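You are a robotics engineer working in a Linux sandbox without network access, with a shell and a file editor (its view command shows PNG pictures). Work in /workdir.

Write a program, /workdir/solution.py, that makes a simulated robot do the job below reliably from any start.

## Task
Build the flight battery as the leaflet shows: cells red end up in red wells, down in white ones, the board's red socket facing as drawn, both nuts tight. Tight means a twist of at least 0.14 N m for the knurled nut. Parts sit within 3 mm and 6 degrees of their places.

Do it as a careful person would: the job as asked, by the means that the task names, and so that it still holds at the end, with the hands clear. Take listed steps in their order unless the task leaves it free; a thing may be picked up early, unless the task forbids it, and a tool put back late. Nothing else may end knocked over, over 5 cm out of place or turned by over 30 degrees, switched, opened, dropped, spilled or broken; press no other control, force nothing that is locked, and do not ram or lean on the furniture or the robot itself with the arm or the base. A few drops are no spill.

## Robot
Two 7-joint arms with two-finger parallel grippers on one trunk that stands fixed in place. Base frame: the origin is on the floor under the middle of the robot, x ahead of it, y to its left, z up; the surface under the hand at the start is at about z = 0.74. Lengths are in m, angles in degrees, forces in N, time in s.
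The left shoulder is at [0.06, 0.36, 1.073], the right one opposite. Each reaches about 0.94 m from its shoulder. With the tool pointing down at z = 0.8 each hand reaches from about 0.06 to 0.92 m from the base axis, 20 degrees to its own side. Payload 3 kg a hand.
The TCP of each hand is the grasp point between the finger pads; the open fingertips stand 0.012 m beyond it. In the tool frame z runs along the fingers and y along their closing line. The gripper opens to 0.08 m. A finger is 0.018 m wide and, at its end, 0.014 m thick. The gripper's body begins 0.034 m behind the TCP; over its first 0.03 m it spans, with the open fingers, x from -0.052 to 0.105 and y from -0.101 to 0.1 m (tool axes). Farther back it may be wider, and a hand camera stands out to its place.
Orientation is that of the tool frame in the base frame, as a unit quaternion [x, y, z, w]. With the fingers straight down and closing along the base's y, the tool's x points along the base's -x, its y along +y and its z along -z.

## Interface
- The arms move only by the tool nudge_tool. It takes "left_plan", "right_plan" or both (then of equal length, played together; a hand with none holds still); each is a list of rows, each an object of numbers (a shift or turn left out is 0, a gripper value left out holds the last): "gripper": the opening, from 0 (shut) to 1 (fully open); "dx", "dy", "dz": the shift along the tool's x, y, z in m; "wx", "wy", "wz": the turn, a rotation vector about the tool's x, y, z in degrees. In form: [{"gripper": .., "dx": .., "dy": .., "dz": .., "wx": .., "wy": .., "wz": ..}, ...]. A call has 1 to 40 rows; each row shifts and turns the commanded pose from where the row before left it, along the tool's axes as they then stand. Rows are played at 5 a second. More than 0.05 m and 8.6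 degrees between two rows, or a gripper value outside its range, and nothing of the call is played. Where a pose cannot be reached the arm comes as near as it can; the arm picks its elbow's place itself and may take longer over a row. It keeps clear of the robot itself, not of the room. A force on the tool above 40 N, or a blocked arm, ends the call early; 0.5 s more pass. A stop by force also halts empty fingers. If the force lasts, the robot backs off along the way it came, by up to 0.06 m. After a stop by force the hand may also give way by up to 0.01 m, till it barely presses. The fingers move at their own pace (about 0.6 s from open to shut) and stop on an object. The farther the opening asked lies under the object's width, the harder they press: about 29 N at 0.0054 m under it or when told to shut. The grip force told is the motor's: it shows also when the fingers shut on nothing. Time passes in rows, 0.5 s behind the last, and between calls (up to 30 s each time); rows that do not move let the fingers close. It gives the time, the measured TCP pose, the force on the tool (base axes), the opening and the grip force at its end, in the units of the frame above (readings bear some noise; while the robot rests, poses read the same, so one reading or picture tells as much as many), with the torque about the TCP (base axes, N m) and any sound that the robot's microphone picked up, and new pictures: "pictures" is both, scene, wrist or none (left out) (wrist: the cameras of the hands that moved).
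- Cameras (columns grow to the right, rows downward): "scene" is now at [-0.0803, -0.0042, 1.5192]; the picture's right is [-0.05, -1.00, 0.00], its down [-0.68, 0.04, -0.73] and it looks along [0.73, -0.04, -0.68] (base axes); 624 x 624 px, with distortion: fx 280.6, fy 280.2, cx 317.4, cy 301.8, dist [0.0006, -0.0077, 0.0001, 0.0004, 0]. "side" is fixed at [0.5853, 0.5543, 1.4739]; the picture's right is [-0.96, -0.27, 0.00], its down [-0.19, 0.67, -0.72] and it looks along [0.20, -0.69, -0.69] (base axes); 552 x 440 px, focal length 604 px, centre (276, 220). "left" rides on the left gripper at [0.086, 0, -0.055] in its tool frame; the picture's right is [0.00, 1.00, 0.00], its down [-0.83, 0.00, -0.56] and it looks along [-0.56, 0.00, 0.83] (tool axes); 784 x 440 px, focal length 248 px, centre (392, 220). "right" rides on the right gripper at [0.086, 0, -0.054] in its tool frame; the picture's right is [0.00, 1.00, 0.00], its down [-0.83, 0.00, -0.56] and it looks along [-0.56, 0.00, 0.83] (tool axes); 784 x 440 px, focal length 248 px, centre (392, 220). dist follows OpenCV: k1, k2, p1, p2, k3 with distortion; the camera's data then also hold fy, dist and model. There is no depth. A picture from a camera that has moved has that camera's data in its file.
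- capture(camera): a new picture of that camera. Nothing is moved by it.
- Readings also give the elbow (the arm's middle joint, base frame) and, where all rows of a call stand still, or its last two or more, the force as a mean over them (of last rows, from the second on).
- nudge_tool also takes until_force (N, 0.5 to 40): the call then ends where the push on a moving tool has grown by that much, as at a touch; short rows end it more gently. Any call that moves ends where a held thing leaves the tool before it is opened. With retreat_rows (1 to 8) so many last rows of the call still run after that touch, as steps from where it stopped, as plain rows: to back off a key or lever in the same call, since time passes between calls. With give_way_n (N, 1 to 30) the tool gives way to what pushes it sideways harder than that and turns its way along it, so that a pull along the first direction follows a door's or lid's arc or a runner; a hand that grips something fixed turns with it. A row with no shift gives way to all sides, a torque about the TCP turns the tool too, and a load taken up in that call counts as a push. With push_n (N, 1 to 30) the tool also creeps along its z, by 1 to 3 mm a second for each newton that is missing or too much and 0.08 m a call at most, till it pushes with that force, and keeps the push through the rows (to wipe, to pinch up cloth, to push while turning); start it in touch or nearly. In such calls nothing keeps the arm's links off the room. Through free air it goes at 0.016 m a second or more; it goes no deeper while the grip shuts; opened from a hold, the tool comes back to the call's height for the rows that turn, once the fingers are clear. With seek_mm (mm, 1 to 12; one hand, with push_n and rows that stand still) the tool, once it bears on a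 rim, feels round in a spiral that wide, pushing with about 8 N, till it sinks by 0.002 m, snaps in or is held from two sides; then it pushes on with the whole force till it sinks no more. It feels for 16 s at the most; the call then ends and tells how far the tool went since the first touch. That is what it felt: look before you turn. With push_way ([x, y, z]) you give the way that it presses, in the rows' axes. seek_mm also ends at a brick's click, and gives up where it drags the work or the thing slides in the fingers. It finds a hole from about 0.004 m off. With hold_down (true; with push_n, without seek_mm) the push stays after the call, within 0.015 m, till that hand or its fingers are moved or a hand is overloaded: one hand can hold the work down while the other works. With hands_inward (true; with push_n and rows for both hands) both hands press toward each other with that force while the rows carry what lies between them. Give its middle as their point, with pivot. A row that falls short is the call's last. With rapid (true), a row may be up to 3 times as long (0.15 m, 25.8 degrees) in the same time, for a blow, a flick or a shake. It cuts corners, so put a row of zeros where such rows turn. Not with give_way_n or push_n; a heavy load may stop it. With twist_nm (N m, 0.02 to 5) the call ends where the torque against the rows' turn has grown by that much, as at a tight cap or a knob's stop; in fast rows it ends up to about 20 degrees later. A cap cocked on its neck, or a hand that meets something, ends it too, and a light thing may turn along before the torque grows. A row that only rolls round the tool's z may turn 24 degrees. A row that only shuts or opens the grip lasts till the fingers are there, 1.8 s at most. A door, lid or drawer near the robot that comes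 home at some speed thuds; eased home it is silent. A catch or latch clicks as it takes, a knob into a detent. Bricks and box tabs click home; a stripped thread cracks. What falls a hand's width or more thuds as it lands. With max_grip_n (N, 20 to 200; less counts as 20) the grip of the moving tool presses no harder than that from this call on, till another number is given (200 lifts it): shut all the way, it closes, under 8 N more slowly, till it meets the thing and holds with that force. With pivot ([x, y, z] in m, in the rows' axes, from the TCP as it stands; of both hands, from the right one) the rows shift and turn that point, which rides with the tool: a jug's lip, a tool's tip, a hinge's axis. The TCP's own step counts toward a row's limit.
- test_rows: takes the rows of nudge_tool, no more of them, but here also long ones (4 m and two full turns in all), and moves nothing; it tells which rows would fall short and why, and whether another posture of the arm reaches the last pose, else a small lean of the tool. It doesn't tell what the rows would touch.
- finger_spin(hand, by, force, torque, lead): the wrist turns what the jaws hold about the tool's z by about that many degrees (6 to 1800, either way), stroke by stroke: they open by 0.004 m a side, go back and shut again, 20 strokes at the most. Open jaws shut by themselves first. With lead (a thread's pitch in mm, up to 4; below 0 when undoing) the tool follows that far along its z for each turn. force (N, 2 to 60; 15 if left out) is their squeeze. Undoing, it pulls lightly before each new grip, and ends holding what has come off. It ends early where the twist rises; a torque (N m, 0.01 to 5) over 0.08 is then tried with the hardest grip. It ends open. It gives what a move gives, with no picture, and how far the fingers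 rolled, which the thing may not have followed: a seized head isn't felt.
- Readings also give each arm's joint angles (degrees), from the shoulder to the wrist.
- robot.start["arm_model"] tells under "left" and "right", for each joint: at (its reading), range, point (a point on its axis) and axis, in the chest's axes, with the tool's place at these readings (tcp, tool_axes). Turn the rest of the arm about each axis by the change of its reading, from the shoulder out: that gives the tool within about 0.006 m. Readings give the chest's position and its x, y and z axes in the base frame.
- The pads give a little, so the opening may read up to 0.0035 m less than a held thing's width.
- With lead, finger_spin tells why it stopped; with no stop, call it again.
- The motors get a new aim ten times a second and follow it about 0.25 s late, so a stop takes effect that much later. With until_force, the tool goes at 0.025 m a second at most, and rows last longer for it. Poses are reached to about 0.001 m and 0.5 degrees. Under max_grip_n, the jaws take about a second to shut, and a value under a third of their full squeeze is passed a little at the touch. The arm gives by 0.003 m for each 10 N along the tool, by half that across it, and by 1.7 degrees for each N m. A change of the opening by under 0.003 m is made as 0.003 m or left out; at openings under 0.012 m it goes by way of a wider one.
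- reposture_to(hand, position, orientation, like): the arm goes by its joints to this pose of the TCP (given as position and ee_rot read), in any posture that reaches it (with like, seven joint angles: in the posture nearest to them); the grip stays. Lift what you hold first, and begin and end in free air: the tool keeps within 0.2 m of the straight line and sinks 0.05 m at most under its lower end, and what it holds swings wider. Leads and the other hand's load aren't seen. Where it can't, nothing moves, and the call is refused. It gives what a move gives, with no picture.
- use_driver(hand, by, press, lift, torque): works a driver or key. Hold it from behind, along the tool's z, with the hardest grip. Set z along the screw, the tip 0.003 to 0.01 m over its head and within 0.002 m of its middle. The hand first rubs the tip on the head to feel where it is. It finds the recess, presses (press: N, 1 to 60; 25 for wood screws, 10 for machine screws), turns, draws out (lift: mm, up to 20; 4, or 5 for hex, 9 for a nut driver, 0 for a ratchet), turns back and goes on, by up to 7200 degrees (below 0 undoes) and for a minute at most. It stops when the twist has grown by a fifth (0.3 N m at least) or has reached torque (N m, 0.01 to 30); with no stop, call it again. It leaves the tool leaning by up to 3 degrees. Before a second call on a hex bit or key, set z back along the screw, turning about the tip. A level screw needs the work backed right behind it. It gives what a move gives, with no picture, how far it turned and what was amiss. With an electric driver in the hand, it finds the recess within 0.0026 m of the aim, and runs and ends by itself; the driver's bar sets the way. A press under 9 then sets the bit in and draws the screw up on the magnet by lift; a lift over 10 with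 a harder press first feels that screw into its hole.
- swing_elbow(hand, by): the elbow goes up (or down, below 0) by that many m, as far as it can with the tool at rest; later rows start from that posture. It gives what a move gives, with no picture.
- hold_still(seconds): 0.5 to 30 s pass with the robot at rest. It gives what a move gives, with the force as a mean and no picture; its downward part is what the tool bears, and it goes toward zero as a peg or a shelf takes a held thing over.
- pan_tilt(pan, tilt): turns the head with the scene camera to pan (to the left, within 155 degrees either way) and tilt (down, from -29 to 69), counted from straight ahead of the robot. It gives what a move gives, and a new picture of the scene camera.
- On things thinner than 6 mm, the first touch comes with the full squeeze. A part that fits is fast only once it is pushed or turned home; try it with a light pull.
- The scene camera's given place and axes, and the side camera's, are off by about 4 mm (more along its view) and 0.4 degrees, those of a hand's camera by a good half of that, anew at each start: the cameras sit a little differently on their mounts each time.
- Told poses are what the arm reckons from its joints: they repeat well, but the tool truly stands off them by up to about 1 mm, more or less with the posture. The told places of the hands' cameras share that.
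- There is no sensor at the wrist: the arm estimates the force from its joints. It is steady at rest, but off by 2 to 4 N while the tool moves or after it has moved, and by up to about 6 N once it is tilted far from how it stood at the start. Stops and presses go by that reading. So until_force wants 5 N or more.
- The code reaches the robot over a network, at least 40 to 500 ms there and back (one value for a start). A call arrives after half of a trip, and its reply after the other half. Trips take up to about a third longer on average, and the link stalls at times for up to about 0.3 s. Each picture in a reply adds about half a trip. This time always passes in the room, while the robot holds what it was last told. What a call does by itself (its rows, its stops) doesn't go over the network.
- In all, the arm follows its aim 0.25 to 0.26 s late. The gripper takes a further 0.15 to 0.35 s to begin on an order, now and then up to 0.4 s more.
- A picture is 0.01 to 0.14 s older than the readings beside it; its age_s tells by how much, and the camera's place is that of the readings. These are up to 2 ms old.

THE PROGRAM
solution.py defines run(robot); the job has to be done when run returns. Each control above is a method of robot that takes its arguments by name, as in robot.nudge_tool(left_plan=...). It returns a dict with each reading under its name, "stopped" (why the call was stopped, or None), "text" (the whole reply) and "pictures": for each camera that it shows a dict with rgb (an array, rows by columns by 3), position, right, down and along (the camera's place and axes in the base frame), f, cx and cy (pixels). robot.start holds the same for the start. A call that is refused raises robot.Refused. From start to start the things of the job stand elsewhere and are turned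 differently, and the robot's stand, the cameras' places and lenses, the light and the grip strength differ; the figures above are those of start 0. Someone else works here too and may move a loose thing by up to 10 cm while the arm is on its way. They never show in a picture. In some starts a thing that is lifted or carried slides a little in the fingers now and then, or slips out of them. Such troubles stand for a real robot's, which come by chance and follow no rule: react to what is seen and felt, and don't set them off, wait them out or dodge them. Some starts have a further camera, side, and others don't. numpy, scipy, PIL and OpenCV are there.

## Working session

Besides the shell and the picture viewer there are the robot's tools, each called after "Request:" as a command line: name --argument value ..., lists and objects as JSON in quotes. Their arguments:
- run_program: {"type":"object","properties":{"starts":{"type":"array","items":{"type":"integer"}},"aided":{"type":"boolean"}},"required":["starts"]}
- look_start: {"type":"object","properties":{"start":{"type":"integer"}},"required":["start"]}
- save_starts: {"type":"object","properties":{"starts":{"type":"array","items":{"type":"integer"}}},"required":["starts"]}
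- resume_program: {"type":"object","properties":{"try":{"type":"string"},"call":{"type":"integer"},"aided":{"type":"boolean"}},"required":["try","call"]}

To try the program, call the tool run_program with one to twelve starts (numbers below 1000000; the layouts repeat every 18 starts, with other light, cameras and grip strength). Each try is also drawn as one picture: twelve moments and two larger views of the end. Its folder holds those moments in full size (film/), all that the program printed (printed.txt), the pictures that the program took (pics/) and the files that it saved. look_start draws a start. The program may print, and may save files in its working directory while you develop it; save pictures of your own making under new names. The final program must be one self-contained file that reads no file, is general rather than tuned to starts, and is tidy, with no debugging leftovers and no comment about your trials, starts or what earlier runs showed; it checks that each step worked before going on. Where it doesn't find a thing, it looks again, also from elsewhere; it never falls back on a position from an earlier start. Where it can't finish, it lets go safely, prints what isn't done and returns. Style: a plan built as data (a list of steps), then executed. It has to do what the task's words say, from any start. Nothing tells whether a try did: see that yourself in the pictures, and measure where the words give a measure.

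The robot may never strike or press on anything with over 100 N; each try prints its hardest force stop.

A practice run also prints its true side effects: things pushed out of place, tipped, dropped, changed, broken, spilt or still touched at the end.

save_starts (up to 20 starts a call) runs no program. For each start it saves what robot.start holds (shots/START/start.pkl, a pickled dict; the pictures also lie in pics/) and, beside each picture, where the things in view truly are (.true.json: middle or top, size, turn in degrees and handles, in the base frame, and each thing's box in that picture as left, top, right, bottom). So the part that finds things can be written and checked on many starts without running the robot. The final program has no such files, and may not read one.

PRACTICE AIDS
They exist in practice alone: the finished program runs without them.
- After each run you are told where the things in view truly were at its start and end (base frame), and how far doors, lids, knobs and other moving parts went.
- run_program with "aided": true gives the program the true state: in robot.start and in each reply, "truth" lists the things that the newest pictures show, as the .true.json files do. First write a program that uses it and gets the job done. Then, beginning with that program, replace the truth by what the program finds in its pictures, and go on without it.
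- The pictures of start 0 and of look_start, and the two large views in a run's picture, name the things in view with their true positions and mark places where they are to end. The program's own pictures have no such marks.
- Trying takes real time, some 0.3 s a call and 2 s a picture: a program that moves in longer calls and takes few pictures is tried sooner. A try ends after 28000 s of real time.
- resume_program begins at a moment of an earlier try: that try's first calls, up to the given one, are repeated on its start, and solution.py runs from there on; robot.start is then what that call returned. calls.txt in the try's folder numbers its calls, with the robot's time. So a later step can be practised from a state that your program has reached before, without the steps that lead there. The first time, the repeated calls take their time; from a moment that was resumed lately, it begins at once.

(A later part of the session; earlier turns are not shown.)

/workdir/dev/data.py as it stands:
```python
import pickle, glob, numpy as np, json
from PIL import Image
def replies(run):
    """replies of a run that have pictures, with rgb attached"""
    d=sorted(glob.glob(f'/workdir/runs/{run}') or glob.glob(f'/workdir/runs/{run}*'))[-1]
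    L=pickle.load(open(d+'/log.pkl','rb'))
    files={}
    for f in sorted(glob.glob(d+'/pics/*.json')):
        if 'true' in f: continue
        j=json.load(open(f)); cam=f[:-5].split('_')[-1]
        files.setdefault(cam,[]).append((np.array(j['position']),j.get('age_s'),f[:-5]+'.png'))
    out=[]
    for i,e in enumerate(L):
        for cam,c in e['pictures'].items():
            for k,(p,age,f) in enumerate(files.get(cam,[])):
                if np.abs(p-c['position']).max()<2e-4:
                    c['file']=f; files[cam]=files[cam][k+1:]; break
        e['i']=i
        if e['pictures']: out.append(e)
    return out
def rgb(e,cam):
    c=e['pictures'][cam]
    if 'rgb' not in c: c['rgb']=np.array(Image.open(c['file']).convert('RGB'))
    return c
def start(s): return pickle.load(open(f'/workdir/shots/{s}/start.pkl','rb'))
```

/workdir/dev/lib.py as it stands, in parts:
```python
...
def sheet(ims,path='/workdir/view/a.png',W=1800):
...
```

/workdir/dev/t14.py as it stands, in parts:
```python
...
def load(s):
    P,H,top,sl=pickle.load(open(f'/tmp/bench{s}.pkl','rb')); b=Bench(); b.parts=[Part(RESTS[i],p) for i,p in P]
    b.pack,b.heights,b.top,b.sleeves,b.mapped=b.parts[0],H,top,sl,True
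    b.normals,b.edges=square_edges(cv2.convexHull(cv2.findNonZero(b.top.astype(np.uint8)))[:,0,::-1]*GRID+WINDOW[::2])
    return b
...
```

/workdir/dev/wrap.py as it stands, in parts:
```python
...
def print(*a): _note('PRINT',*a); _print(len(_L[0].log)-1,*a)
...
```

```bash
cd /workdir; cat src/c_vision.py
```

```text
# ------------------------------------------------------------------ vision

FULL_COLOUR = {"green": 0.05, "red": 0.12, "amber": 0.12, "blue": 0.08}
FREE_ROWS = 404     # the hand's body fills the rows of a picture below this


class View:
    """A hand camera's picture, with the pose it was taken from."""

    def __init__(self, picture, tool, mount, opening, balance):
        self.tool, self.opening = tool, opening
        self.eye = tool @ mount
        self.focus = picture["f"]
        self.centre = np.array([picture["cx"], picture["cy"]]) - 0.5
        self.rgb = np.minimum(picture["rgb"][:FREE_ROWS] * balance, 255 * balance.min()).astype(np.float32)
        self.in_front = [(finger_solids(opening), tool)]
        self.layers, self.mask = {}, None

    def behind(self, things):
        """The same view with these things, given as solids with their pose, standing in front of all else."""
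        view = copy.copy(self)
        view.in_front, view.mask = self.in_front + things, None
        return view

    def project(self, points):
        local = apply(inverse(self.eye), points)
        return self.centre + self.focus * local[..., :2] / np.maximum(local[..., 2:], 1e-3)

    def within(self, pixels, border=3):
        return ((pixels > border) & (pixels < np.array(self.rgb.shape[1::-1]) - 1 - border)).all(-1)

    def amount(self, colour):
        """How much of the colour each pixel holds, in grey levels."""
        if colour not in self.layers:
            r, g, b = cv2.split(self.rgb)
            self.layers[colour] = np.maximum(0, {
                "green": lambda: g - np.maximum(r, b),
                "red": lambda: r - g - np.abs(g - b),
                "amber": lambda: np.minimum(r, g) - b,
                "blue": lambda: b - np.maximum(r, g),
                "black": lambda: 255 - (r + g + b) / 3,
                "white": lambda: np.minimum(np.minimum(r, g), b),
            }[colour]())
        return self.layers[colour]

    def share(self, colour):
        """From 0 where a pixel lacks the colour to 1 where it plainly has it."""
        return (self.amount(colour) / (sum(cv2.split(self.rgb)) + 30) / FULL_COLOUR[colour]).clip(0, 1)

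    def sample(self, layer, pixels):
        pixels = pixels.astype(np.float32)
        return cv2.remap(layer, pixels[..., 0], pixels[..., 1], cv2.INTER_LINEAR,
                         borderMode=cv2.BORDER_REPLICATE)

    def open_pixels(self):
        """1 where the fingers, and what they hold, leave the picture free."""
        if self.mask is None:
            self.mask = np.ones(self.rgb.shape[:2], np.float32)
            for solids, frame in self.in_front:
                for solid in solids:
                    corners = self.project(apply(frame, solid.corners(1.5) * MM)).round().astype(np.int32)
                    cv2.fillConvexPoly(self.mask, cv2.convexHull(corners), 0)
        return self.mask

    def from_above(self, layer, points):
        """The layer's values at a grid of points, and where the view has any."""
        pixels = self.project(points)
        return self.sample(layer, pixels), self.within(pixels) * (self.sample(self.open_pixels(), pixels) > 0.99)

    def hidden(self, points, things, margin):
        """Which points the things, given as solids with their pose, hide from this view."""
        hidden = np.zeros(len(points), bool)
        for solids, frame in things:
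            back = inverse(frame)
            local, eye = apply(back, points) / MM, apply(back, self.eye[:3, 3]) / MM
            for solid in solids:
                if solid.filled:
                    hidden |= solid.hides(local, eye, margin)
        return hidden


def visible_edges(view, solids, frame, others=()):
    """The model's edges that the view can show: points, tangents, ways out and colours."""
    eye = apply(inverse(frame), view.eye[:3, 3]) / MM
    found = {number: solid.edges(eye) for number, solid in enumerate(solids) if solid.colour}
    points, tangents, outward = (np.vstack(column) for column in zip(*found.values()))
    owners = np.repeat(list(found), [len(edges[0]) for edges in found.values()])
    colours, filled = (np.array(column)[owners] for column in zip(*((s.colour, s.filled) for s in solids)))
    world, toward = apply(frame, points * MM), unit(eye - points)
    keep = view.within(view.project(world)) & ~view.hidden(world, [*view.in_front, *others], 1.0)
    for number, solid in enumerate(solids):
        if solid.filled:
            # An edge is lost behind any solid, and also in front of one of its own colour.
            depth = np.where(filled & (colours == solid.colour), -150, 0.1)
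            beside = points + 0.3 * outward + depth[:, None] * toward
            keep[keep] = (owners[keep] == number) | ~solid.hides(beside[keep], eye, 0.0)
    return points[keep] * MM, tangents[keep], outward[keep], colours[keep]


def match_edges(view, frame, edges, reach):
    """Seeks each edge across itself: its normal in the picture, its offset, and whether it showed."""
    points, tangents, outward, colours = edges
    pixels = view.project(apply(frame, points))
    along = unit(view.project(apply(frame, points + 1e-4 * tangents)) - pixels)
    normals = along[:, ::-1] * (1, -1)
    out = view.project(apply(frame, points + 1e-4 * outward)) - pixels
    normals *= np.sign((out * normals).sum(1))[:, None]
    steps = np.arange(-reach - 1.5, reach + 1.6, 0.5)
    lines = pixels[:, None] + steps[:, None] * normals[:, None]
    falls = np.zeros((len(points), len(steps) - 4))
    for colour in set(colours):
        mine = colours == colour
        profile = sum(view.sample(view.amount(colour), lines[mine] + side * along[mine, None])
                      for side in (-1, 0, 1)) / 3
        falls[mine] = profile[:, :-4] + profile[:, 1:-3] - profile[:, 3:-1] - profile[:, 4:]
    nearness = 1 - 0.5 * (steps[3:-3] / reach) ** 2
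    best = (falls[:, 1:-1] * nearness).argmax(1) + 1
    before, peak, after = (falls[np.arange(len(best)), best + k] for k in (-1, 0, 1))
    offsets = steps[best + 2] + (0.25 * (before - after) / np.minimum(before - 2 * peak + after, -1e-6)).clip(-1, 1)
    showed = (peak > np.where(np.isin(colours, ("white", "black")), 25, 10)) & (peak >= np.maximum(before, after) * 0.97)
    return normals, offsets, showed


@dataclass
class Fit:
    pose: np.ndarray
    quality: float      # the share of the visible edges that lie where the model has them
    count: int          # how many edge points that are


def fit(views, solids, start, spread, others=(), reaches=(6, 4, 3, 2, 2), edges_of=visible_edges):
    """Moves the model onto its edges in the views.

    spread tells how far off the start may be, along the model's axes in
    millimetres and about them in degrees.
    """
    scale = np.array(spread, float) * np.repeat([MM, np.pi / 180], 3)
    frame, moved = start, np.zeros(6)
    for reach in reaches:
        slopes, offsets, seen = [], [], 0
        for view in views:
            edges = edges_of(view, solids, frame, others)
            if not len(edges[0]):
                continue
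            normals, offset, showed = match_edges(view, frame, edges, reach)
            points, normals = edges[0][showed], normals[showed]
            here = view.project(apply(frame, points))
            nudges = [np.tile(axis, (len(points), 1)) for axis in np.eye(3)]
            nudges += [np.cross(axis, points) for axis in np.eye(3)]
            slopes.append(np.column_stack([((view.project(apply(frame, points + 1e-5 * nudge)) - here)
                                            * normals).sum(1) / 1e-5 for nudge in nudges]) * scale)
            offsets.append(offset[showed])
            seen += len(showed)
        if sum(map(len, offsets)) < 6:
            return Fit(start, 0.0, 0)
        slopes, offsets = np.vstack(slopes), np.concatenate(offsets)
        step = np.zeros(6)
        for tolerance in np.linspace(reach, max(reach / 4, 0.5), 5):
            weights = 1 / (1 + ((offsets - slopes @ step) / tolerance) ** 2) ** 2
            step = np.linalg.solve(slopes.T @ (slopes * weights[:, None]) + np.eye(6),
                                   slopes.T @ (weights * offsets) - moved)
        moved += step
        change = moved * scale
        frame = start @ pose(change[:3], Rotation.from_rotvec(change[3:]).as_matrix())
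    count = int((np.abs(offsets - slopes @ step) < 1.0).sum())
    return Fit(frame, count / seen, count)


def pad_edges(view, *_):
    """The edges of the black finger pads that face the hand's camera."""
    half = view.opening / MM / 2
    front, back, top, tip = 8.9, -7.65, -5.9, 9.5
    rows = []
    for side in (-1, 1):
        rows += [((front, side * (half + 9.43), z), (0, 0, 1), (0, side, 0)) for z in np.linspace(-4, 8, 12)]
        rows += [((x, side * (half + 7.97), top), (1, 0, 0), (0, side, 0)) for x in np.linspace(-6, 7, 12)]
        for y in side * (half + np.linspace(1.5, 7, 6)):
            rows += [((front, y, tip), (0, 1, 0), (0, 0, 1)), ((back, y, top), (0, 1, 0), (-1, 0, 0))]
    points, tangents, outward = np.array(rows, float).transpose(1, 0, 2)
    return points * MM, tangents, outward, np.full(len(rows), "black")


def true_mount(view):
    """Where the camera really sits on the tool, judged by the fingers it sees; None if they don't show."""
    starts = [view.tool @ shift(0, y, z) for y in (0, -3 * MM, 3 * MM) for z in (0, -3 * MM, 3 * MM)]
    best = max((fit([view], (), start, (4, 4, 4, 0.25, 0.01, 0.25), reaches=(10, 6, 4, 2, 2), edges_of=pad_edges)
                for start in starts), key=lambda result: result.quality)
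    return inverse(best.pose) @ view.eye if best.quality > 0.65 else None


def table_grid(window, step):
    xs, ys = np.arange(window[0], window[1], step), np.arange(window[2], window[3], step)
    return np.stack(np.meshgrid(xs, ys, [TABLE], indexing="ij"), -1)[:, :, 0]


@functools.lru_cache(maxsize=None)
def stencil(top, colour, height, yaw, step):
    """Weights that respond to the colour inside the top faces at this height and to its lack beside them."""
    band = 4 * step / MM
    reach = max(np.hypot(abs(s.x) + s.length / 2, abs(s.y) + s.width / 2) for s in top) + band
    ticks = np.arange(-round(reach * MM / step), round(reach * MM / step) + 1) * step / MM
    points = np.stack(np.meshgrid(ticks, ticks, indexing="ij"), -1) @ turn("z", yaw)[:2, :2]

    def nearest(solids):
        return np.min([s.outside(points) for s in solids] + [np.full(points.shape[:2], np.inf)], 0)

    mine = [s for s in top if (s.colour, s.high) == (colour, height)]
    faces, holes = nearest([s for s in mine if s.filled]), nearest([s for s in mine if not s.filled])
    covers = nearest([s for s in top if s.filled and s.high > height])
    alike = nearest([s for s in top if s.filled and s.colour == colour])
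    inside = (faces < 0) & (holes > 0) & (covers > 0)
    if any(s.kind == "ring" for s in mine):
        inside &= faces > -3
    lacks = [area / area.sum() for area in ((faces < band) & (alike > 0), holes < 0) if area.any()]
    if inside.sum() * (step / MM) ** 2 < 70:
        return None
    return (inside / inside.sum() - sum(lacks) / len(lacks)).astype(np.float32)


def weighted_mean(values, weights):
    return (np.sum(np.multiply(values, weights), 0) / np.sum(weights, 0).clip(1e-12)).astype(np.float32)


def mean_from_above(views, layer_of, points):
    """The mean of the views' layers at a grid of points."""
    return weighted_mean(*zip(*(view.from_above(layer_of(view), points) for view in views)))


def colour_scores(views, top, points, step, yaws):
    """How well the top faces' colours are met at each grid point, for each yaw."""
    faces = {(s.colour, s.high) for s in top if s.filled and s.colour in FULL_COLOUR}
    maps = {(colour, height): mean_from_above(views, lambda view: view.share(colour), points + (0, 0, height * MM))
            for colour, height in faces}
    scores = []
    for yaw in yaws:
        stencils = {face: stencil(top, *face, yaw, step) for face in faces}
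        scores.append(np.mean([cv2.filter2D(maps[face], -1, weights)
                               for face, weights in stencils.items() if weights is not None], 0))
    return np.array(scores)


def nut_scores(views, points, step):
    """How much each grid point looks like a dark hole in a plain, bright, colourless ring."""
    ticks = np.arange(-6, 7) * step / MM
    ring = (np.abs(np.hypot(*np.meshgrid(ticks, ticks)) - 5.8) < 0.8).astype(np.uint8)
    top = points + (0, 0, NUT_HEIGHT * MM)
    scores = []
    for view in views:
        level, known = view.from_above(view.amount("white") / np.median(view.amount("white")), top)
        tint, _ = view.from_above(np.max([view.share(colour) for colour in FULL_COLOUR], 0), top)
        darkest, brightest = cv2.erode(level, ring), cv2.dilate(level, ring)
        score = (darkest - level - (brightest - darkest) / 2) / darkest.clip(0.7)
        score = score.clip(0) * cv2.erode(known.astype(np.uint8), ring) * (cv2.blur(tint, (15, 15)) < 0.3)
        scores.append(2 * cv2.dilate(score, np.ones((3, 3))) + 0.2 * score)
    return np.sort(scores, 0)[-3:].mean(0, keepdims=True)


def scan(views, rest, window, allowed, most, level=0.0):
    """Likely feet of a part that rests in the window, this high over the table; the likeliest first."""
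    step = 3 * MM if rest.period else 1.25 * MM
    points, yaws = table_grid(window, step) + (0, 0, level), range(0, rest.period or 1, 10)
    scores = colour_scores(views, rest.top, points, step, yaws) if rest.top else nut_scores(views, points, step)
    best, which = scores.max(0), scores.argmax(0)
    return [flat(*points[peak], yaws[which[peak]]) for peak in peaks(best * allowed(points), most)]


def nuts_on_rims(views, window, allowed):
    """Likely feet of nuts that stand on their rims, with scores: a lone glinting block with a stub of collar.

    The steep views tell best which way a nut faces. Where it doesn't glint in them, those square to its axis do.
    """
    def glint(view):
        white = view.amount("white")
        return ((white / (cv2.medianBlur(white.astype(np.uint8), 51) + np.float32(1)) - 1) / 0.3).clip(-0.5, 1)

    points, yaws = table_grid(window, MM), range(0, 360, 10)
    top = points + (0, 0, ON_RIM.top[0].high * MM)
    values, known = map(np.float32, zip(*(view.from_above(glint(view), top) for view in views)))
    rays = np.float32([unit(view.eye[:3, 3] - top) for view in views])
    steep = known * rays[..., 2] ** 8
    bright, around, scores = weighted_mean(values, steep), np.mgrid[-17:18, -17:18].transpose(1, 2, 0), []
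    for yaw in yaws:
        away = np.min([solid.outside(around @ turn("z", yaw)[:2, :2]) for solid in ON_RIM.top], 0)
        inside = (0.5 - away).clip(0, 1)
        beside = (away < 6) * (1 - inside)
        square = weighted_mean(values, steep * np.exp(-30 * (rays @ np.float32(turn("z", yaw)[:3, 0])) ** 2))
        scores.append(np.max([cv2.filter2D(layer, -1, inside / inside.sum() - beside / beside.sum())
                              for layer in (bright, 0.45 * square)], 0))
    ring = (np.abs(np.linalg.norm(around, axis=2) - 16) < 1).astype(np.uint8)
    alone = 1 - cv2.dilate(cv2.blur(bright, (7, 7)), ring).clip(0)
    best, which = np.max(scores, 0), np.argmax(scores, 0)
    return [(flat(*points[peak], yaws[which[peak]]), best[peak] * alone[peak])
            for peak in peaks(best * allowed(points), 80) if best[peak] * alone[peak] > 0.15]


def peaks(scores, most):
    found = np.argwhere((scores == ndimage.maximum_filter(scores, 13)) & (scores > 0.1))
    return sorted(map(tuple, found), key=lambda peak: -scores[peak])[:most]


def leaning_cells(views, window, allowed, most, known):
    """Likely poses of cells that lean any way at all: a red cap with blue next to it, of no known thing."""
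    masked = {colour: [view.behind([([s for s in solids if s.colour == colour], frame) for solids, frame in known])
                       for view in views] for colour in ("red", "blue")}

    def colour_at(colour, points):
        return mean_from_above(masked[colour], lambda view: view.share(colour), points)

    grid = table_grid(window, 3 * MM)
    points = np.array([grid + (0, 0, height * MM) for height in range(9, 100, 5)])
    red = ndimage.uniform_filter([colour_at("red", layer) * allowed(grid) for layer in points], 3)
    turns = [turn("z", yaw) @ turn("y", tilt) for yaw in range(0, 360, 8) for tilt in range(2, 180, 8)]
    poses = []
    for peak in peaks(red, most):
        bodies = points[peak] - np.array([np.outer((15, 27, 39, 51), way[:3, 2]) for way in turns]) * MM
        blue = colour_at("blue", bodies).mean(1) * (bodies[:, -1, 2] > TABLE + 4 * MM)
        if blue.max() > 0.5:
            poses.append(pose(points[peak]) @ turns[blue.argmax()] @ shift(z=-26 * MM))
    return poses


def plain_regions(view):
    """Numbers the large, even areas of a picture, such as the table top; all else is 0."""
    logs = cv2.GaussianBlur(np.log(view.rgb + 20), (0, 0), 1.0)
    slope = np.hypot(*np.gradient(logs, axis=(0, 1))).max(2)
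    plain = cv2.erode(((slope < 0.02) * view.open_pixels()).astype(np.uint8), np.ones((3, 3)))
    _, labels, stats, _ = cv2.connectedComponentsWithStats(plain, connectivity=4)
    labels *= stats[labels, cv2.CC_STAT_AREA] > 6000
    return cv2.dilate(labels.astype(np.float32), np.ones((5, 5)))
```

```bash
cd /workdir; cat src/d_bench.py
```

```text
# ------------------------------------------------------------------- bench

WINDOW, GRID = (0.40, 1.14, -0.62, 0.54), 0.005
REACH = (0.40, 0.94, -0.62, 0.54)
HEAP_HEIGHT, LEAFLET_HEIGHT, LEAFLET_SLOPE = 0.016, 0.27, 2.75
SEEN, WELL_SEEN = 0.45, 0.65        # qualities of a fit
FAR_REACHES, NEAR_REACHES = (6, 4, 3, 2, 2), (9, 6, 4, 2, 2)
NEARBY = [shift(x * MM, y * MM) for x, y in ((0, 0), (5, 0), (-5, 0), (0, 5), (0, -5))]


@dataclass(eq=False)
class Part:
    rest: Rest
    pose: np.ndarray        # in the base frame, or in the tool's while it is held
    quality: float = 1.0    # how well it was seen
    askew: bool = False     # whether it leans on something

    @property
    def name(self):
        return self.rest.name

    @property
    def solids(self):
        return self.rest.solids

    @property
    def foot(self):
        return self.pose @ inverse(self.rest.lie)


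def nearest_rest(name, frame):
    """The rest that a part in this pose comes nearest to, and the pose rolled to suit it if the part is round."""
    if name in ("cell", "nut"):
        axis = frame[:3, 2]
        frame = flat(*frame[:3, 3], heading(axis)) @ turn("y", np.degrees(np.arccos(axis[2].clip(-1, 1))))
    rest = max((rest for rest in RESTS if rest.name == name), key=lambda rest: frame[2, :3] @ rest.lie[2, :3])
    foot = frame @ inverse(rest.lie)
    return rest, frame if rest.period else foot @ turn("z", -heading(foot[:3, 0])) @ rest.lie


def sighting(views, guess, others, reaches):
    """A part as the views nearest to it show it, if it is about where it is guessed to be."""
    upright = np.abs(guess.rest.lie[2, :3])
    spread = (4, 4, 4, 6, 6, 6) if guess.askew else (*(4 - 3.7 * upright), *(0.01 + 6 * upright))
    facing = [view for view in views if view.within(view.project(guess.pose[:3, 3]))]
    nearest, start = sorted(facing, key=lambda view: distance(view.eye, guess.pose))[:3], guess.pose
    if not nearest:
        return replace(guess, quality=0.0)
    if guess.askew:
        start = fit(nearest, guess.solids, start, (6, 6, 6, 10, 10, 10), others, (12, 9, 6, 4)).pose
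    fits = sorted((fit([view], guess.solids, start, spread, others, reaches) for view in nearest),
                  key=lambda result: -result.quality)
    seen = replace(guess, pose=fits[0].pose, quality=np.mean([result.quality for result in fits[:2]]))
    if seen.askew:
        seen.rest, seen.pose = nearest_rest(seen.name, seen.pose)
        seen.pose = raised(seen.pose, max(TABLE - lowest(seen.solids, seen.pose), 0))
        seen.quality -= 0.1     # the freer fit has to be plainly the better one
    return seen


def best_of(parts):
    return max(parts, key=lambda part: part.quality)


def square_edges(corners):
    """The rectangle that suits a convex outline: each side's outward normal, and how far out it lies."""
    sides = (np.roll(corners, 1, 0) - corners) @ (1, 1j)
    yaw = np.angle((np.abs(sides) * np.exp(4j * np.angle(sides))).sum(), deg=True) / 4
    normals = np.array([turn("z", yaw + by)[:2, 0] for by in (0, 90, 180, 270)])
    return normals, (corners @ normals.T).max(0)


class Bench:
    """What is known of the table and of the things on it."""

    def __init__(self):
        self.parts = []         # all that rest on the table, the pack among them
        self.pack = None        # the base, with all that is built onto it
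        self.built = []         # the seats that are filled
        self.tried = []         # the poses at which parts were to be grasped in the present step
        self.grid = table_grid(WINDOW, GRID)
        self.heights = np.zeros(self.grid.shape[:2])    # of the things that are no parts
        self.top = np.ones(self.grid.shape[:2], bool)   # the stretch of table that the kit lies on
        self.normals, self.edges = square_edges(1.15 * np.array([(1, 0), (0, 1), (-1, 0), (0, -1)]))
        self.sleeves = []
        self.mapped = False

    @staticmethod
    def at(layer, points):
        index = ((points[..., :2] - WINDOW[::2]) / GRID).round().astype(int).clip(0, np.array(layer.shape) - 1)
        return layer[index[..., 0], index[..., 1]]

    def inland(self, point):
        """How far a point is from each of the table's edges."""
        return self.edges - self.normals @ point[:2]

    def named(self, name):
        return [part for part in self.parts if part.name == name]

    def wanted(self, name):
        """How many such parts are not built in yet."""
        return KIT[name] - sum(seat.name == name for seat in self.built)

    def missing(self):
        return [name for name in KIT if len(self.named(name)) < self.wanted(name)]

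    def fill(self, seat, filled=True):
        """Notes whether a seat holds its part."""
        self.built = [each for each in self.built if each is not seat] + [seat] * filled
        solids = sum((each.solids for each in self.built), BASE)
        self.pack.rest = replace(self.pack.rest, solids=solids, top=solids)

    def things(self, *but):
        """The models of the resting parts with their poses."""
        return [(part.solids, part.pose) for part in self.parts if part not in but]

    def obstacles(self, *but):
        """Points on the resting parts and on all that is no part."""
        heaps = (self.grid + self.heights[..., None] * (0, 0, 1))[::2, ::2][self.heights[::2, ::2] > 0]
        things = self.things(*but) + [(SLEEVE, foot) for foot in self.sleeves]
        return np.vstack([heaps, *(apply(frame, surface(solids)) for solids, frame in things)])

    def footprint(self, things):
        """How far each grid point is from the things, seen from above."""
        taken = np.zeros(self.grid.shape[:2], np.uint8)
        for solids, frame in things:
            cells = ((apply(frame, surface(solids))[:, :2] - WINDOW[::2]) / GRID).round().astype(np.int32)
            cv2.fillConvexPoly(taken, cv2.convexHull(cells[:, ::-1].copy()), 1)
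        return ndimage.distance_transform_edt(taken == 0) * GRID if things else np.ones(taken.shape)

    def free_space(self, *but):
        """How far each grid point is from the parts, from all that is no part and from the table's edge."""
        return np.minimum(self.footprint(self.things(*but)),
                          GRID * ndimage.distance_transform_edt(self.top & (self.heights == 0)))

    def on_pack(self, frame):
        local = apply(inverse(self.pack.pose), frame[:3, 3]) / MM
        return self.pack in self.parts and BASE[0].outside(local) < 0

    def resting(self, rest, foot):
        """A part that rests flat at this place, on the table or on the plate that is there."""
        if rest.name == "base" or not self.mapped:
            on_plate = rest.name == "cell"
        else:
            on_plate = self.at(self.heights, foot[:3, 3]) > 0 or self.on_pack(foot)
        foot = flat(*foot[:2, 3], TABLE + on_plate * PLATE * MM, heading(foot[:3, 0]))
        return Part(rest, foot @ rest.lie, askew=rest is LYING)

    def look_for(self, part, view):
        """A resting part as a close view shows it: at its place, else near it, else leaning there."""
        others = self.things(part)
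        if part.rest is ON_RIM:     # it shows well only from straight above
            return part
        if part is self.pack:
            return self.look_for_pack([view], others, NEAR_REACHES)
        guesses = [self.resting(part.rest, part.foot)] + [part] * part.askew
        seen = best_of(sighting([view], guess, others, NEAR_REACHES) for guess in guesses)
        if seen.quality < WELL_SEEN:
            seen = best_of(sighting([view], replace(guess, pose=by @ guess.pose), others, NEAR_REACHES)
                           for guess in guesses for by in NEARBY)
        if seen.quality < WELL_SEEN:
            seen = best_of([seen, sighting([view], replace(seen, askew=True), others, NEAR_REACHES)])
        return seen

    def look_for_pack(self, views, others, reaches):
        """The pack as the views show it: at its place, else farther off, and by its plate if something covers it."""
        pack, veiled = self.pack, replace(self.pack.rest, solids=VEILED, top=VEILED, period=180)
        seen = sighting(views, self.resting(pack.rest, pack.pose), others, reaches)
        if seen.quality < WELL_SEEN:
            window = np.repeat(pack.pose[:2, 3], 2) + (-0.2, 0.2, -0.2, 0.2)
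            for foot in [by @ pack.pose for by in NEARBY] + scan(views, veiled, window, lambda points: True, 3):
                foot = foot @ turn("z", 180 * (foot[:3, 0] @ pack.pose[:3, 0] < 0))
                whole, plate = (sighting(views, self.resting(rest, foot), others, reaches)
                                for rest in (pack.rest, veiled))
                seen = best_of([seen, whole, Part(pack.rest, plate.pose, min(plate.quality - 0.2, SEEN + 0.03))])
        return seen

    def read(self, views):
        """Finds the parts anew, and maps the table unless that is done."""
        regions = [plain_regions(view) for view in views]
        bare, seen = np.any([(known * plain > 0.5, known > 0) for plain, known in (
            view.from_above(np.sign(numbers), self.grid) for view, numbers in zip(views, regions))], 0)
        likely = (ndimage.distance_transform_edt(~bare) * GRID < 0.055) & ndimage.binary_dilation(~bare)
        if self.mapped:
            likely = self.heights < 0.04
        self.parts = []
        for name in KIT:
            self.parts += self.find(views, name, likely)
            if not self.parts:
                return
            self.pack = self.parts[0]
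        if not self.mapped:
            self.map_table(views, regions, seen & ~bare)

    def find(self, views, name, likely):
        """The parts of this name: those that rest flat and, if they are too few, those that lean or lie higher."""
        wanted, others = self.wanted(name), self.things(*self.parts[1:])
        if name == "base" and self.built:
            return self.best([self.look_for_pack(views, others, FAR_REACHES)])
        rests = [rest for rest in RESTS if rest.name == name]
        taken = [(seat.solids, self.pack.pose) for seat in self.built] if name == "cell" and self.mapped else others
        allowed = functools.partial(self.at, likely & (self.footprint(taken) > 0))
        guesses = [self.resting(rest, foot) for rest in rests if wanted
                   for foot in scan(views, rest, WINDOW, allowed, wanted + 2, (name == "cell") * 2 * MM)]
        found = [sighting(views, guess, others, FAR_REACHES) for guess in guesses]
        if name == "nut":       # a speck on the table can pass for the hole alone
            found = [part for part in found if part.quality > 0.7]
        if self.mapped and name != "base" and sum(self.trust(part) > WELL_SEEN for part in self.best(found)) < wanted:
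            found += self.strays(views, rests[0], likely & self.top, others)
        return self.best(found)[:wanted]

    def strays(self, views, rest, likely, others):
        """Parts that have come to rest on other things or in an odd way."""
        found = []
        if rest.name == "cell":
            frames = leaning_cells(views, WINDOW, functools.partial(self.at, likely), self.wanted("cell") + 3,
                                   self.things())
            guesses = [Part(*nearest_rest("cell", frame), askew=True) for frame in frames]
        else:
            if rest.name == "nut":
                free, masked = self.free_space(), [view.behind(self.things()) for view in views]
                found = [Part(ON_RIM, foot @ ON_RIM.lie, SEEN + score / 2)
                         for foot, score in nuts_on_rims(masked, REACH, functools.partial(self.at, free > 0))]
                screwed_on = [(seat.solids, self.pack.pose) for seat in self.built if seat.thread]
                likely = likely & (free == 0) & (self.footprint(screwed_on) > 0)
            guesses = [Part(rest, foot, askew=True) for level in (5, 12, 22, 45, 73)
                       for foot in scan(views, rest, WINDOW, functools.partial(self.at, likely), 2, level * MM)]
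        return found + [sighting(views, guess, others, NEAR_REACHES) for guess in guesses]

    def trust(self, part):
        """How well a part was seen, less something for each vain attempt to take it from there."""
        return part.quality - 0.08 * sum(distance(tool, part.pose) < 0.03 for tool in self.tried)

    def best(self, sightings):
        """The good sightings, one for each place, the most trusted first."""
        kept = []
        for part in sorted(sightings, key=lambda part: -part.quality):
            if part.quality > SEEN and all(distance(part.pose, rival.pose) > 0.017 for rival in kept):
                kept.append(part)
        return sorted(kept, key=self.trust, reverse=True)

    def map_table(self, views, regions, covered):
        """Takes what covers the table for the holder if cells stand on it, else for a heap as steep as a leaflet."""
        ring = apply(self.pack.pose, [turn("z", yaw)[:3, 0] * 0.09 for yaw in range(0, 360, 2)])
        votes = np.zeros(self.grid.shape[:2])
        for view, numbers in zip(views, regions):
            around, known = view.from_above(numbers, ring[None])
            around = around[(known > 0) & (around > 0)].round().astype(int)
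            if len(around):
                table = (numbers == np.bincount(around).argmax()).astype(np.float32)
                votes += np.prod(view.from_above(table, self.grid), 0)
        hull = cv2.convexHull(cv2.findNonZero((votes > 1.5).astype(np.uint8)))
        self.top = cv2.fillConvexPoly(np.zeros(votes.shape, np.uint8), hull, 1) > 0
        self.normals, self.edges = square_edges(hull[:, 0, ::-1] * GRID + WINDOW[::2])
        cells = self.named("cell")
        self.sleeves = [cell.foot for cell in cells]
        group = tuple(disc(*cell.pose[:2, 3] / MM, CELL_WIDTH, 0, 0) for cell in cells)
        from_cells = self.footprint([(group, pose())] if cells else [])
        covered = ndimage.binary_opening(covered & (self.footprint(self.things(*cells)) > 0.012), np.ones((6, 6)))
        heaps = covered & (from_cells > 0.03)
        slopes = LEAFLET_SLOPE * GRID * (ndimage.distance_transform_edt(heaps) - 1)
        self.heights = np.where(heaps, slopes.clip(HEAP_HEIGHT, LEAFLET_HEIGHT), (from_cells < 0.013) * PLATE * MM)
```

```bash
cd /workdir; cat src/f_planning.py
```

```text
# ---------------------------------------------------------------- planning

WORK_SPOT = np.array([0.63, 0.0])
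HOVER = TABLE + 0.11        # the height of an empty hand that looks at a part
INLAND = 0.09               # how far from the table's edges a part is handled, where there is a choice
MAKESHIFT = 200             # the cost of having to set a part down and take it anew


@dataclass(frozen=True, eq=False)
class Seat:
    """Where a part is to go, in the pack's frame."""
    name: str
    place: np.ndarray
    turns: tuple    # the turns about its upright axis that will do
    entry: float    # how far above its place it first meets something, in millimetres
    thread: float = 0.0     # how far it is then screwed down

    @property
    def model(self):
        return nearest_rest(self.name, self.place)[0].solids

    @property
    def solids(self):
        """What the part adds to the pack's model; a nut may be anywhere on the thread."""
        model = (disc(0, 0, NUT_WIDTH, -self.thread, NUT_HEIGHT),) if self.thread else self.model
        return tuple(solid.placed(self.place) for solid in model)


@dataclass(frozen=True, eq=False)
class Grasp:
    hand: str
    part: Part
    grip: Grip
    yaw: float
    pitch: float

    @property
    def tool(self):
        height = self.grip.tips * MM + tips_below(self.pitch)
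        return self.part.foot @ downward((self.grip.x * MM, self.grip.y * MM, height), self.yaw, self.pitch)

    @property
    def poised(self):
        """Where the hand looks at the part before it comes down on it."""
        tool = self.tool
        return pose(self.part.foot[:3, 2] * max(HOVER - tool[2, 3], 0.05)) @ tool

    @property
    def in_hand(self):
        return inverse(self.tool) @ self.part.pose


def tips_below(pitch):
    """How far the fingertips reach below the TCP."""
    return 0.012 * np.cos(np.radians(pitch)) + 0.009 * np.sin(np.radians(abs(pitch)))


def strain(hand, tool):
    """How hard a pose is for the arm: about 0 if it is easy, infinite if it is out of reach."""
    back = shoulder(hand) - apply(tool, (0, 0, -0.207))
    spare = 0.719 - np.linalg.norm(back - 0.088 * unit(back - (back @ tool[:3, 2]) * tool[:3, 2]))
    wound = abs(lean_and_yaw(hand, tool)[1] - unwound_yaw(hand, tool[:3, 3]))
    if spare < 0.008 or wound > 152:
        return np.inf
    stretch = max(0.04 - spare, 0) * 60 + max(0.016 - spare, 0) * 1500
    return stretch + (wound / 120) ** 4 + max(-tool[1, 3] * SIDE[hand], 0) * 5


def clearance(solids, frame, points):
    local = apply(inverse(frame), points) / MM
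    local = local[(np.abs(local[:, :2]) < 150).all(1)]
    return min(solid.gap(local).min(initial=100) for solid in solids if solid.filled) * MM


def room(tool, opening, obstacles):
    """How far the hand stays from the obstacles, and its body from the table."""
    fingers = finger_solids(round(opening, 3))
    if lowest(fingers, tool) < TABLE + MM:
        return -np.inf
    return min(clearance(fingers + HAND_BODY, tool, obstacles), lowest(HAND_BODY, tool) - TABLE)


def pose_cost(hand, tool, opening, obstacles, least):
    cost = strain(hand, tool)
    if np.isinf(cost):
        return cost
    gap = room(tool, opening, obstacles)
    return cost + max(0.012 - gap, 0) * 400 if gap >= least else np.inf


def best_placing(hand, part, in_hand, width, place, turns, obstacles):
    """The least costly way to put a held part in its place: its cost and the part's pose."""
    centre = flat(*place[:3, 3], heading(place[:3, 0]))
    closing = (inverse(centre) @ place @ inverse(in_hand))[:3, 1]
    square = 0 if part.name not in ("cell", "nut") or abs(place[2, 2]) < 0.5 else 90 - heading(closing)
    poses = [centre @ turn("z", square + yaw) @ inverse(centre) @ place for yaw in turns]
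    return min(((pose_cost(hand, final @ inverse(in_hand), width + 0.003, obstacles, -0.001), final)
                for final in poses), key=lambda option: option[0])


def handovers_needed(in_hand, place):
    """How often a held cell has to change hands until its free end is the one that goes down."""
    if in_hand[:3, 2] @ in_hand[:3, 3] * place[2, 2] > 0:
        return 1
    return 0 if abs(in_hand[2, 2]) > 0.6 else 2


def grasps(part, obstacles, least=0.002):
    """The grasps of a part that leave the hand so much room, with their costs, the best first."""
    options = []
    for hand, grip in itertools.product(HANDS, part.rest.grips):
        for pitch, yaw in itertools.product(grip.pitches, grip.yaws):
            grasp = Grasp(hand, part, grip, yaw, pitch)
            cost = pose_cost(hand, grasp.tool, grip.opening * MM, obstacles, least)
            if cost < np.inf and max(strain(hand, lifted(grasp.tool, HOVER)), strain(hand, grasp.poised)) < np.inf:
                options.append((cost + abs(pitch) / 8 + grip.cost + MAKESHIFT * grip.makeshift, grasp))
    return sorted(options, key=lambda option: option[0])


def best_grasp(bench, parts, place, turns):
    """The best way to take one of the parts for this place, unlike those already tried; None if there is none.

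    If no grasp will do for the place, any is given by which the part can be taken elsewhere.
    """
    best, least = None, np.inf
    for margin in (0.002, 0.0, -0.003):
        for part in parts:
            obstacles = bench.obstacles(part)
            for cost, grasp in grasps(part, obstacles, margin):
                if cost >= least:
                    break
                cost += 15 * sum(distance(tool, grasp.tool) < 0.02 and angle_between(tool, grasp.tool) < 25
                                 for tool in bench.tried)
                if not grasp.grip.makeshift:
                    changes = handovers_needed(grasp.in_hand, place) if part.name == "cell" else 0
                    cost += 50 * changes or min(best_placing(grasp.hand, part, grasp.in_hand, grasp.grip.width * MM,
                                                             place, turns, obstacles)[0], MAKESHIFT)
                if cost < least and all(room(tool, grasp.grip.opening * MM, obstacles) >= margin
                                        for tool in poses_between(grasp.hand, grasp.poised, grasp.tool, 0.008)):
                    best, least = grasp, cost
        if best:
            return best
    return None


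def spot_cost(bench, frame, askew):
    too_far, at_edge = max(frame[0, 3] - 0.71, 0), max(INLAND - bench.inland(frame[:3, 3]).min(), 0)
    return 20 * np.linalg.norm(frame[:2, 3] - WORK_SPOT) + 80 * too_far + 120 * at_edge + askew / 20


def free_places(bench, part, yaws):
    """Poses on the table in which the part has room, with their costs, the best first."""
    space, options = bench.free_space(part), []
    outline = apply(part.rest.lie, surface(part.solids[:2])[::3])
    for (x, y, _), yaw in itertools.product(table_grid((0.51, 0.78, -0.24, 0.25), 0.015).reshape(-1, 3), yaws):
        foot = flat(x, y, TABLE, yaw)
        gap = bench.at(space, apply(foot, outline)).min()
        if gap > 0.012:
            cost = spot_cost(bench, foot, abs(yaw - 90)) + max(0.05 - gap, 0) * 60
            options.append((cost, foot @ part.rest.lie))
    return sorted(options, key=lambda option: option[0])


def nut_turner(pack, stud):
    """The hand for the nut on this stud, and the yaw at which its camera points away from the pack."""
    outward = pack[:3, 0] * np.sign(stud)
    return "left" if outward[1] > 0 else "right", heading(-outward)


def over_nut(pack, stud, yaw, pitch=0.0):
    return downward(apply(pack, (stud * MM, 0, (NUT_SEAT + 2.5) * MM + tips_below(pitch))), yaw, pitch)


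def work_cost(pack, obstacles, takings):
    """How much a pack standing there would hinder the work on its nuts and the taking of the flat parts."""
    cost = 0.0
    for stud in STUDS:
        hand, yaw = nut_turner(pack, stud)
        middle = unwound_yaw(hand, pack[:3, 3])
        tools = [over_nut(pack, stud, yaw, -45)] + [over_nut(pack, stud, middle + by) for by in (-120, -40, 40, 120)]
        cost += np.mean([pose_cost(hand, tool, 0.03, obstacles, 0.008) for tool in tools])
    block = apply(pack, surface((Solid(0, 0, 114, 58, 15, 40, STUD_TOP),)))
    for options in takings:
        least = options[0][0] + 20
        for price, grasp in options:
            if price < least:
                least = min(least, price + max(0.025 - clearance(HAND_BODY, grasp.tool, block), 0) * 400)
        cost += least - options[0][0]
    return cost


def work_spot(bench):
    """The pose in which the pack is best built; None if there is no room for it."""
    base, best, least = bench.pack, None, np.inf
    takings = [grasps(part, bench.obstacles(base, part))[:20]
               for part in bench.parts if part.name not in ("base", "cell")]
    obstacles, askew = bench.obstacles(base), abs(heading(base.pose[:3, 0]) % 180 - 90)
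    options = [(spot_cost(bench, base.pose, askew) - 1.5, base.pose)] if askew < 30 else []
    for cost, pack in options + free_places(bench, base, (90, 75, 105, 60, 120))[:150]:
        if cost < least:
            cost += work_cost(pack, obstacles, filter(None, takings))
            if cost < least:
                best, least = pack, cost
    return best


def handover_poses(bench, giver, in_hand):
    """Both hands' poses at which a cell, held level, goes from one to the other end first."""
    obstacles, side = bench.obstacles(), SIDE[giver]
    free_end = np.sign(in_hand[:3, 2] @ in_hand[:3, 3])
    level = [turn("x", 90 * side * free_end) @ turn("z", roll) for roll in range(0, 360, 10)]

    def oddness(cell):
        lean, yaw = lean_and_yaw(giver, shift(*WORK_SPOT, 1.0) @ cell @ inverse(in_hand))
        return np.linalg.norm(lean) + abs(yaw) / 2

    cell, space, options = min(level, key=oddness), bench.free_space(), []
    for point in table_grid((0.52, 0.7, -0.16, 0.17), 0.04).reshape(-1, 3):
        middle = pose(point + (0, 0, 0.21))
        giving = middle @ cell @ inverse(in_hand)
        taking = middle @ shift(y=-side * (CELL_END - 7) * MM) @ turn("x", 90 * side) @ downward((0, 0, 0))
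        cost = pose_cost(giver, giving, 0.04, obstacles, 0.015) + pose_cost(other(giver), taking, 0.04, obstacles, 0.015)
        options.append((cost - 40 * min(bench.at(space, point), 0.1), giving, taking))
    cost, giving, taking = min(options, key=lambda option: option[0])
    return (giving, taking) if cost < np.inf else None


def parking(bench, hand):
    """Where an idle hand waits: off to its side, and short of the wall that may stand behind the table."""
    spots = np.linspace((0.64, 0.46, 1.07), (0.45, 0.36, 1.07), 9) * (1, SIDE[hand], 1)
    far = bench.normals[:, 0] > 0.35
    return downward(next((spot for spot in spots if bench.inland(spot)[far].min() > 0.13), spots[-1]))


def turning_point(bench, up, over, loaded):
    """A place on the robot's side of a way where the hand may turn; a load is kept well over the table."""
    a, b = up[:3, 3], over[:3, 3]
    least = np.minimum(bench.inland(a), bench.inland(b)).clip(max=INLAND) - MM
    points = np.linspace((min(a[0], b[0]) - 0.08, *(a + b)[1:] / 2), (a + b) / 2, 12)
    return next(point for point in points if not loaded or all(bench.inland(point) > least))


def route(bench, hand, start, goal, opening, load):
    """The lowest way up, across and down that leaves the hand and its load room; None if there is none."""
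    obstacles = bench.obstacles()

    def clear(tool):
        if load:
            frame = tool @ load.pose
            if min(clearance(load.solids, frame, obstacles), lowest(load.solids, frame) - TABLE) < 0.01:
                return False
        return room(tool, opening, obstacles) > 0.01

    for level in TABLE + np.array((0.07, 0.09, 0.11, 0.13, 0.16, 0.2, 0.26, 0.34)):
        up, over = lifted(start, level), lifted(goal, level)
        nearer = turning_point(bench, up, over, load is not None)
        for turning in ([], [pose(up[:3, 3], over[:3, :3])], [pose(over[:3, 3], up[:3, :3])],
                        [pose(nearer, up[:3, :3]), pose(nearer, over[:3, :3])]):
            way = [up, *turning, over]
            if all(strain(hand, tool) < np.inf for tool in turning) and clear(up) and clear(over) and all(
                    clear(tool) for a, b in itertools.pairwise(way) for tool in poses_between(hand, a, b, 0.015)):
                return [*way, goal]
    return None
```

```bash
cd /workdir; ls shots | sort -n | tr '\n' ' '; ls shots/3 shots/3/pics; cat dev/lib.py | head -40; python3 -c "
import json;d=json.load(open('shots/3/pics/000_scene.true.json'));print([t for t in (d if isinstance(d,list) else d['things']) if 'leaflet' in t['name'] or 'board' in t['name']])"; awk 'length>115{print FILENAME": "FNR": "length}' src/*.py
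```

```text
0 1 2 3 4 5 6 7 8 9 10 11 12 13 14 15 16 17 shots/3:
pics
start.pkl

shots/3/pics:
000_left.json
000_left.png
000_left.true.json
000_right.json
000_right.png
000_right.true.json
000_scene.json
000_scene.png
000_scene.true.json
000_side.json
000_side.png
000_side.true.json
import sys, glob
sys.path.insert(0,'/workdir/dev')
from data import *
import types
_src=''.join(open(f).read() for f in sorted(glob.glob('/workdir/src/[a-z]_*.py')))
open('/tmp/sol_all.py','w').write(_src)
sys.path.insert(0,'/tmp')
from sol_all import *
np.set_printoptions(suppress=True,precision=2,linewidth=200)
def tool_of(e,h): return pose(e[h+'_position'],Rotation.from_quat(e[h+'_ee_rot']).as_matrix())
def cam_of(c): return pose(c['position'],np.column_stack([c['right'],c['down'],c['along']]))
def wb(im):
    m=np.median(im[40:280,150:630].reshape(-1,3),0); return (m.mean()/m).astype(np.float32)
def overlay(view,solids,frame,others=(),k=5,pad=12,edges_of=visible_edges):
    E=edges_of(view,solids,frame,others); uv=view.project(apply(frame,E[0]))
    n,off,ok=match_edges(view,frame,E,2)
    lo=np.maximum(np.floor(uv.min(0)-pad),0).astype(int); hi=np.ceil(uv.max(0)+pad).astype(int)
    im=cv2.resize(view.rgb[lo[1]:hi[1],lo[0]:hi[0]].clip(0,255).astype(np.uint8),None,fx=k,fy=k,interpolation=cv2.INTER_CUBIC)
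    for p,o,g in zip(uv,off,ok):
        q=((p-lo+0.5)*k-0.5); cv2.circle(im,(int(round(q[0])),int(round(q[1]))),1,(0,255,255) if g and abs(o)<1 else (255,0,255),-1)
    return im
def sheet(ims,path='/workdir/view/a.png',W=1800):
    rows=[];cur=[];w=0
    for im in ims:
        if w+im.shape[1]>W and cur: rows.append(cur);cur=[];w=0
        cur.append(im);w+=im.shape[1]
    rows.append(cur)
    out=[]
    for r in rows:
        H=max(i.shape[0] for i in r); row=np.zeros((H,max(W,sum(i.shape[1] for i in r)),3),np.uint8); x=0
        for i in r: row[:i.shape[0],x:x+i.shape[1]]=i; x+=i.shape[1]
        out.append(row[:,:W])
    Image.fromarray(np.vstack(out)).save(path)
def show(T): return '%s yaw %.2f tilt %s'%(T[:3,3]*1000,heading(T[:3,0]),np.degrees(T[:2,2]))
def start_views(s):
    d=start(s); V=[]
    for h in HANDS:
        c=d['pictures'][h]; T=tool_of(d,h); M=inverse(T)@cam_of(c); bal=wb(c['rgb'])
        M2=true_mount(View(c,T,M,d[h+'_gripper_width'],bal))
        V.append(View(c,T,M2,d[h+'_gripper_width'],bal)); V[-1].D=M2@inverse(M)
[{'name': 'contact board', 'centre': [0.734, 0.022, 0.748], 'size': [0.114, 0.058, 0.017], 'yaw': -169.0, 'tilt': 0, 'foot_top_z': [0.74, 0.757], 'box': [261, 340, 280, 361]}]
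src/c_vision.py: 121: 116
src/c_vision.py: 122: 121
src/d_bench.py: 168: 117
src/d_bench.py: 203: 116
src/d_bench.py: 210: 118
src/d_bench.py: 245: 117
src/e_arms.py: 63: 116
src/f_planning.py: 138: 116
src/f_planning.py: 182: 117
src/f_planning.py: 224: 121
src/g_job.py: 300: 117
src/g_job.py: 365: 120
```

```bash
cd /workdir/dev; cat > t64.py <<'EOF'
"""the leaflets of all layouts, from the first survey pictures of earlier runs"""
import glob,json,pickle,cv2,numpy as np
from lib import sheet
ims={}
for d in sorted(glob.glob('/workdir/runs/03[0-7]_*')):
    s=int(d.split('start')[-1])%18
    best=ims.get(s)
    for f in sorted(glob.glob(d+'/pics/*.true.json'))[:8]:
        T=json.load(open(f)); T=T if isinstance(T,list) else T['things']
        for t in T:
            if 'leaflet' in t['name'] and 'flight' in t['name']:
                l,tp,r,b=t['box']; a=(r-l)*(b-tp)*(tp>1)
                if not best or a>best[0]: best=(a,f,t['box'])
    if best: ims[s]=best
print(len(ims))
for s in sorted(ims): print(s,ims[s])
EOF
python3 t64.py; ls ../runs/037_start120/pics | head -8; python3 - <<'EOF'
import json
for s in range(18):
    for c in ('scene','left','right','side'):
        try: d=json.load(open(f'/workdir/shots/{s}/pics/000_{c}.true.json'))
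        except Exception: continue
        for t in (d if isinstance(d,list) else d['things']):
            if 'leaflet' in t['name']: print(s,c,t['name'],t['box'],end=' | ')
    print()
EOF
```

```text
0
000_left.json
000_left.png
000_right.json
000_right.png
000_scene.json
000_scene.png
000_side.json
000_side.png
```

```bash
cd /workdir/dev; ls ../runs/037_start139/pics | grep png | head -12; cat > t64.py <<'EOF'
import glob,cv2,numpy as np
from PIL import Image
from lib import sheet
fs=[f for f in sorted(glob.glob('/workdir/runs/037_start139/pics/*.png')) if 'left' in f or 'right' in f][2:8]
sheet([np.array(Image.open(f).convert('RGB')) for f in fs],W=1570)
EOF
python3 t64.py; ls /workdir/view | head -50
```

```text
000_left.png
000_right.png
000_scene.png
000_side.png
001_left.png
001_right.png
002_left.png
002_right.png
003_left.png
003_right.png
010_left.png
020_left.png
a.png
b.png
hand.png
l006.png
l007.png
l009.png
l7b.png
m.png
o.png
parts.png
scenes0.png
scenes1.png
```

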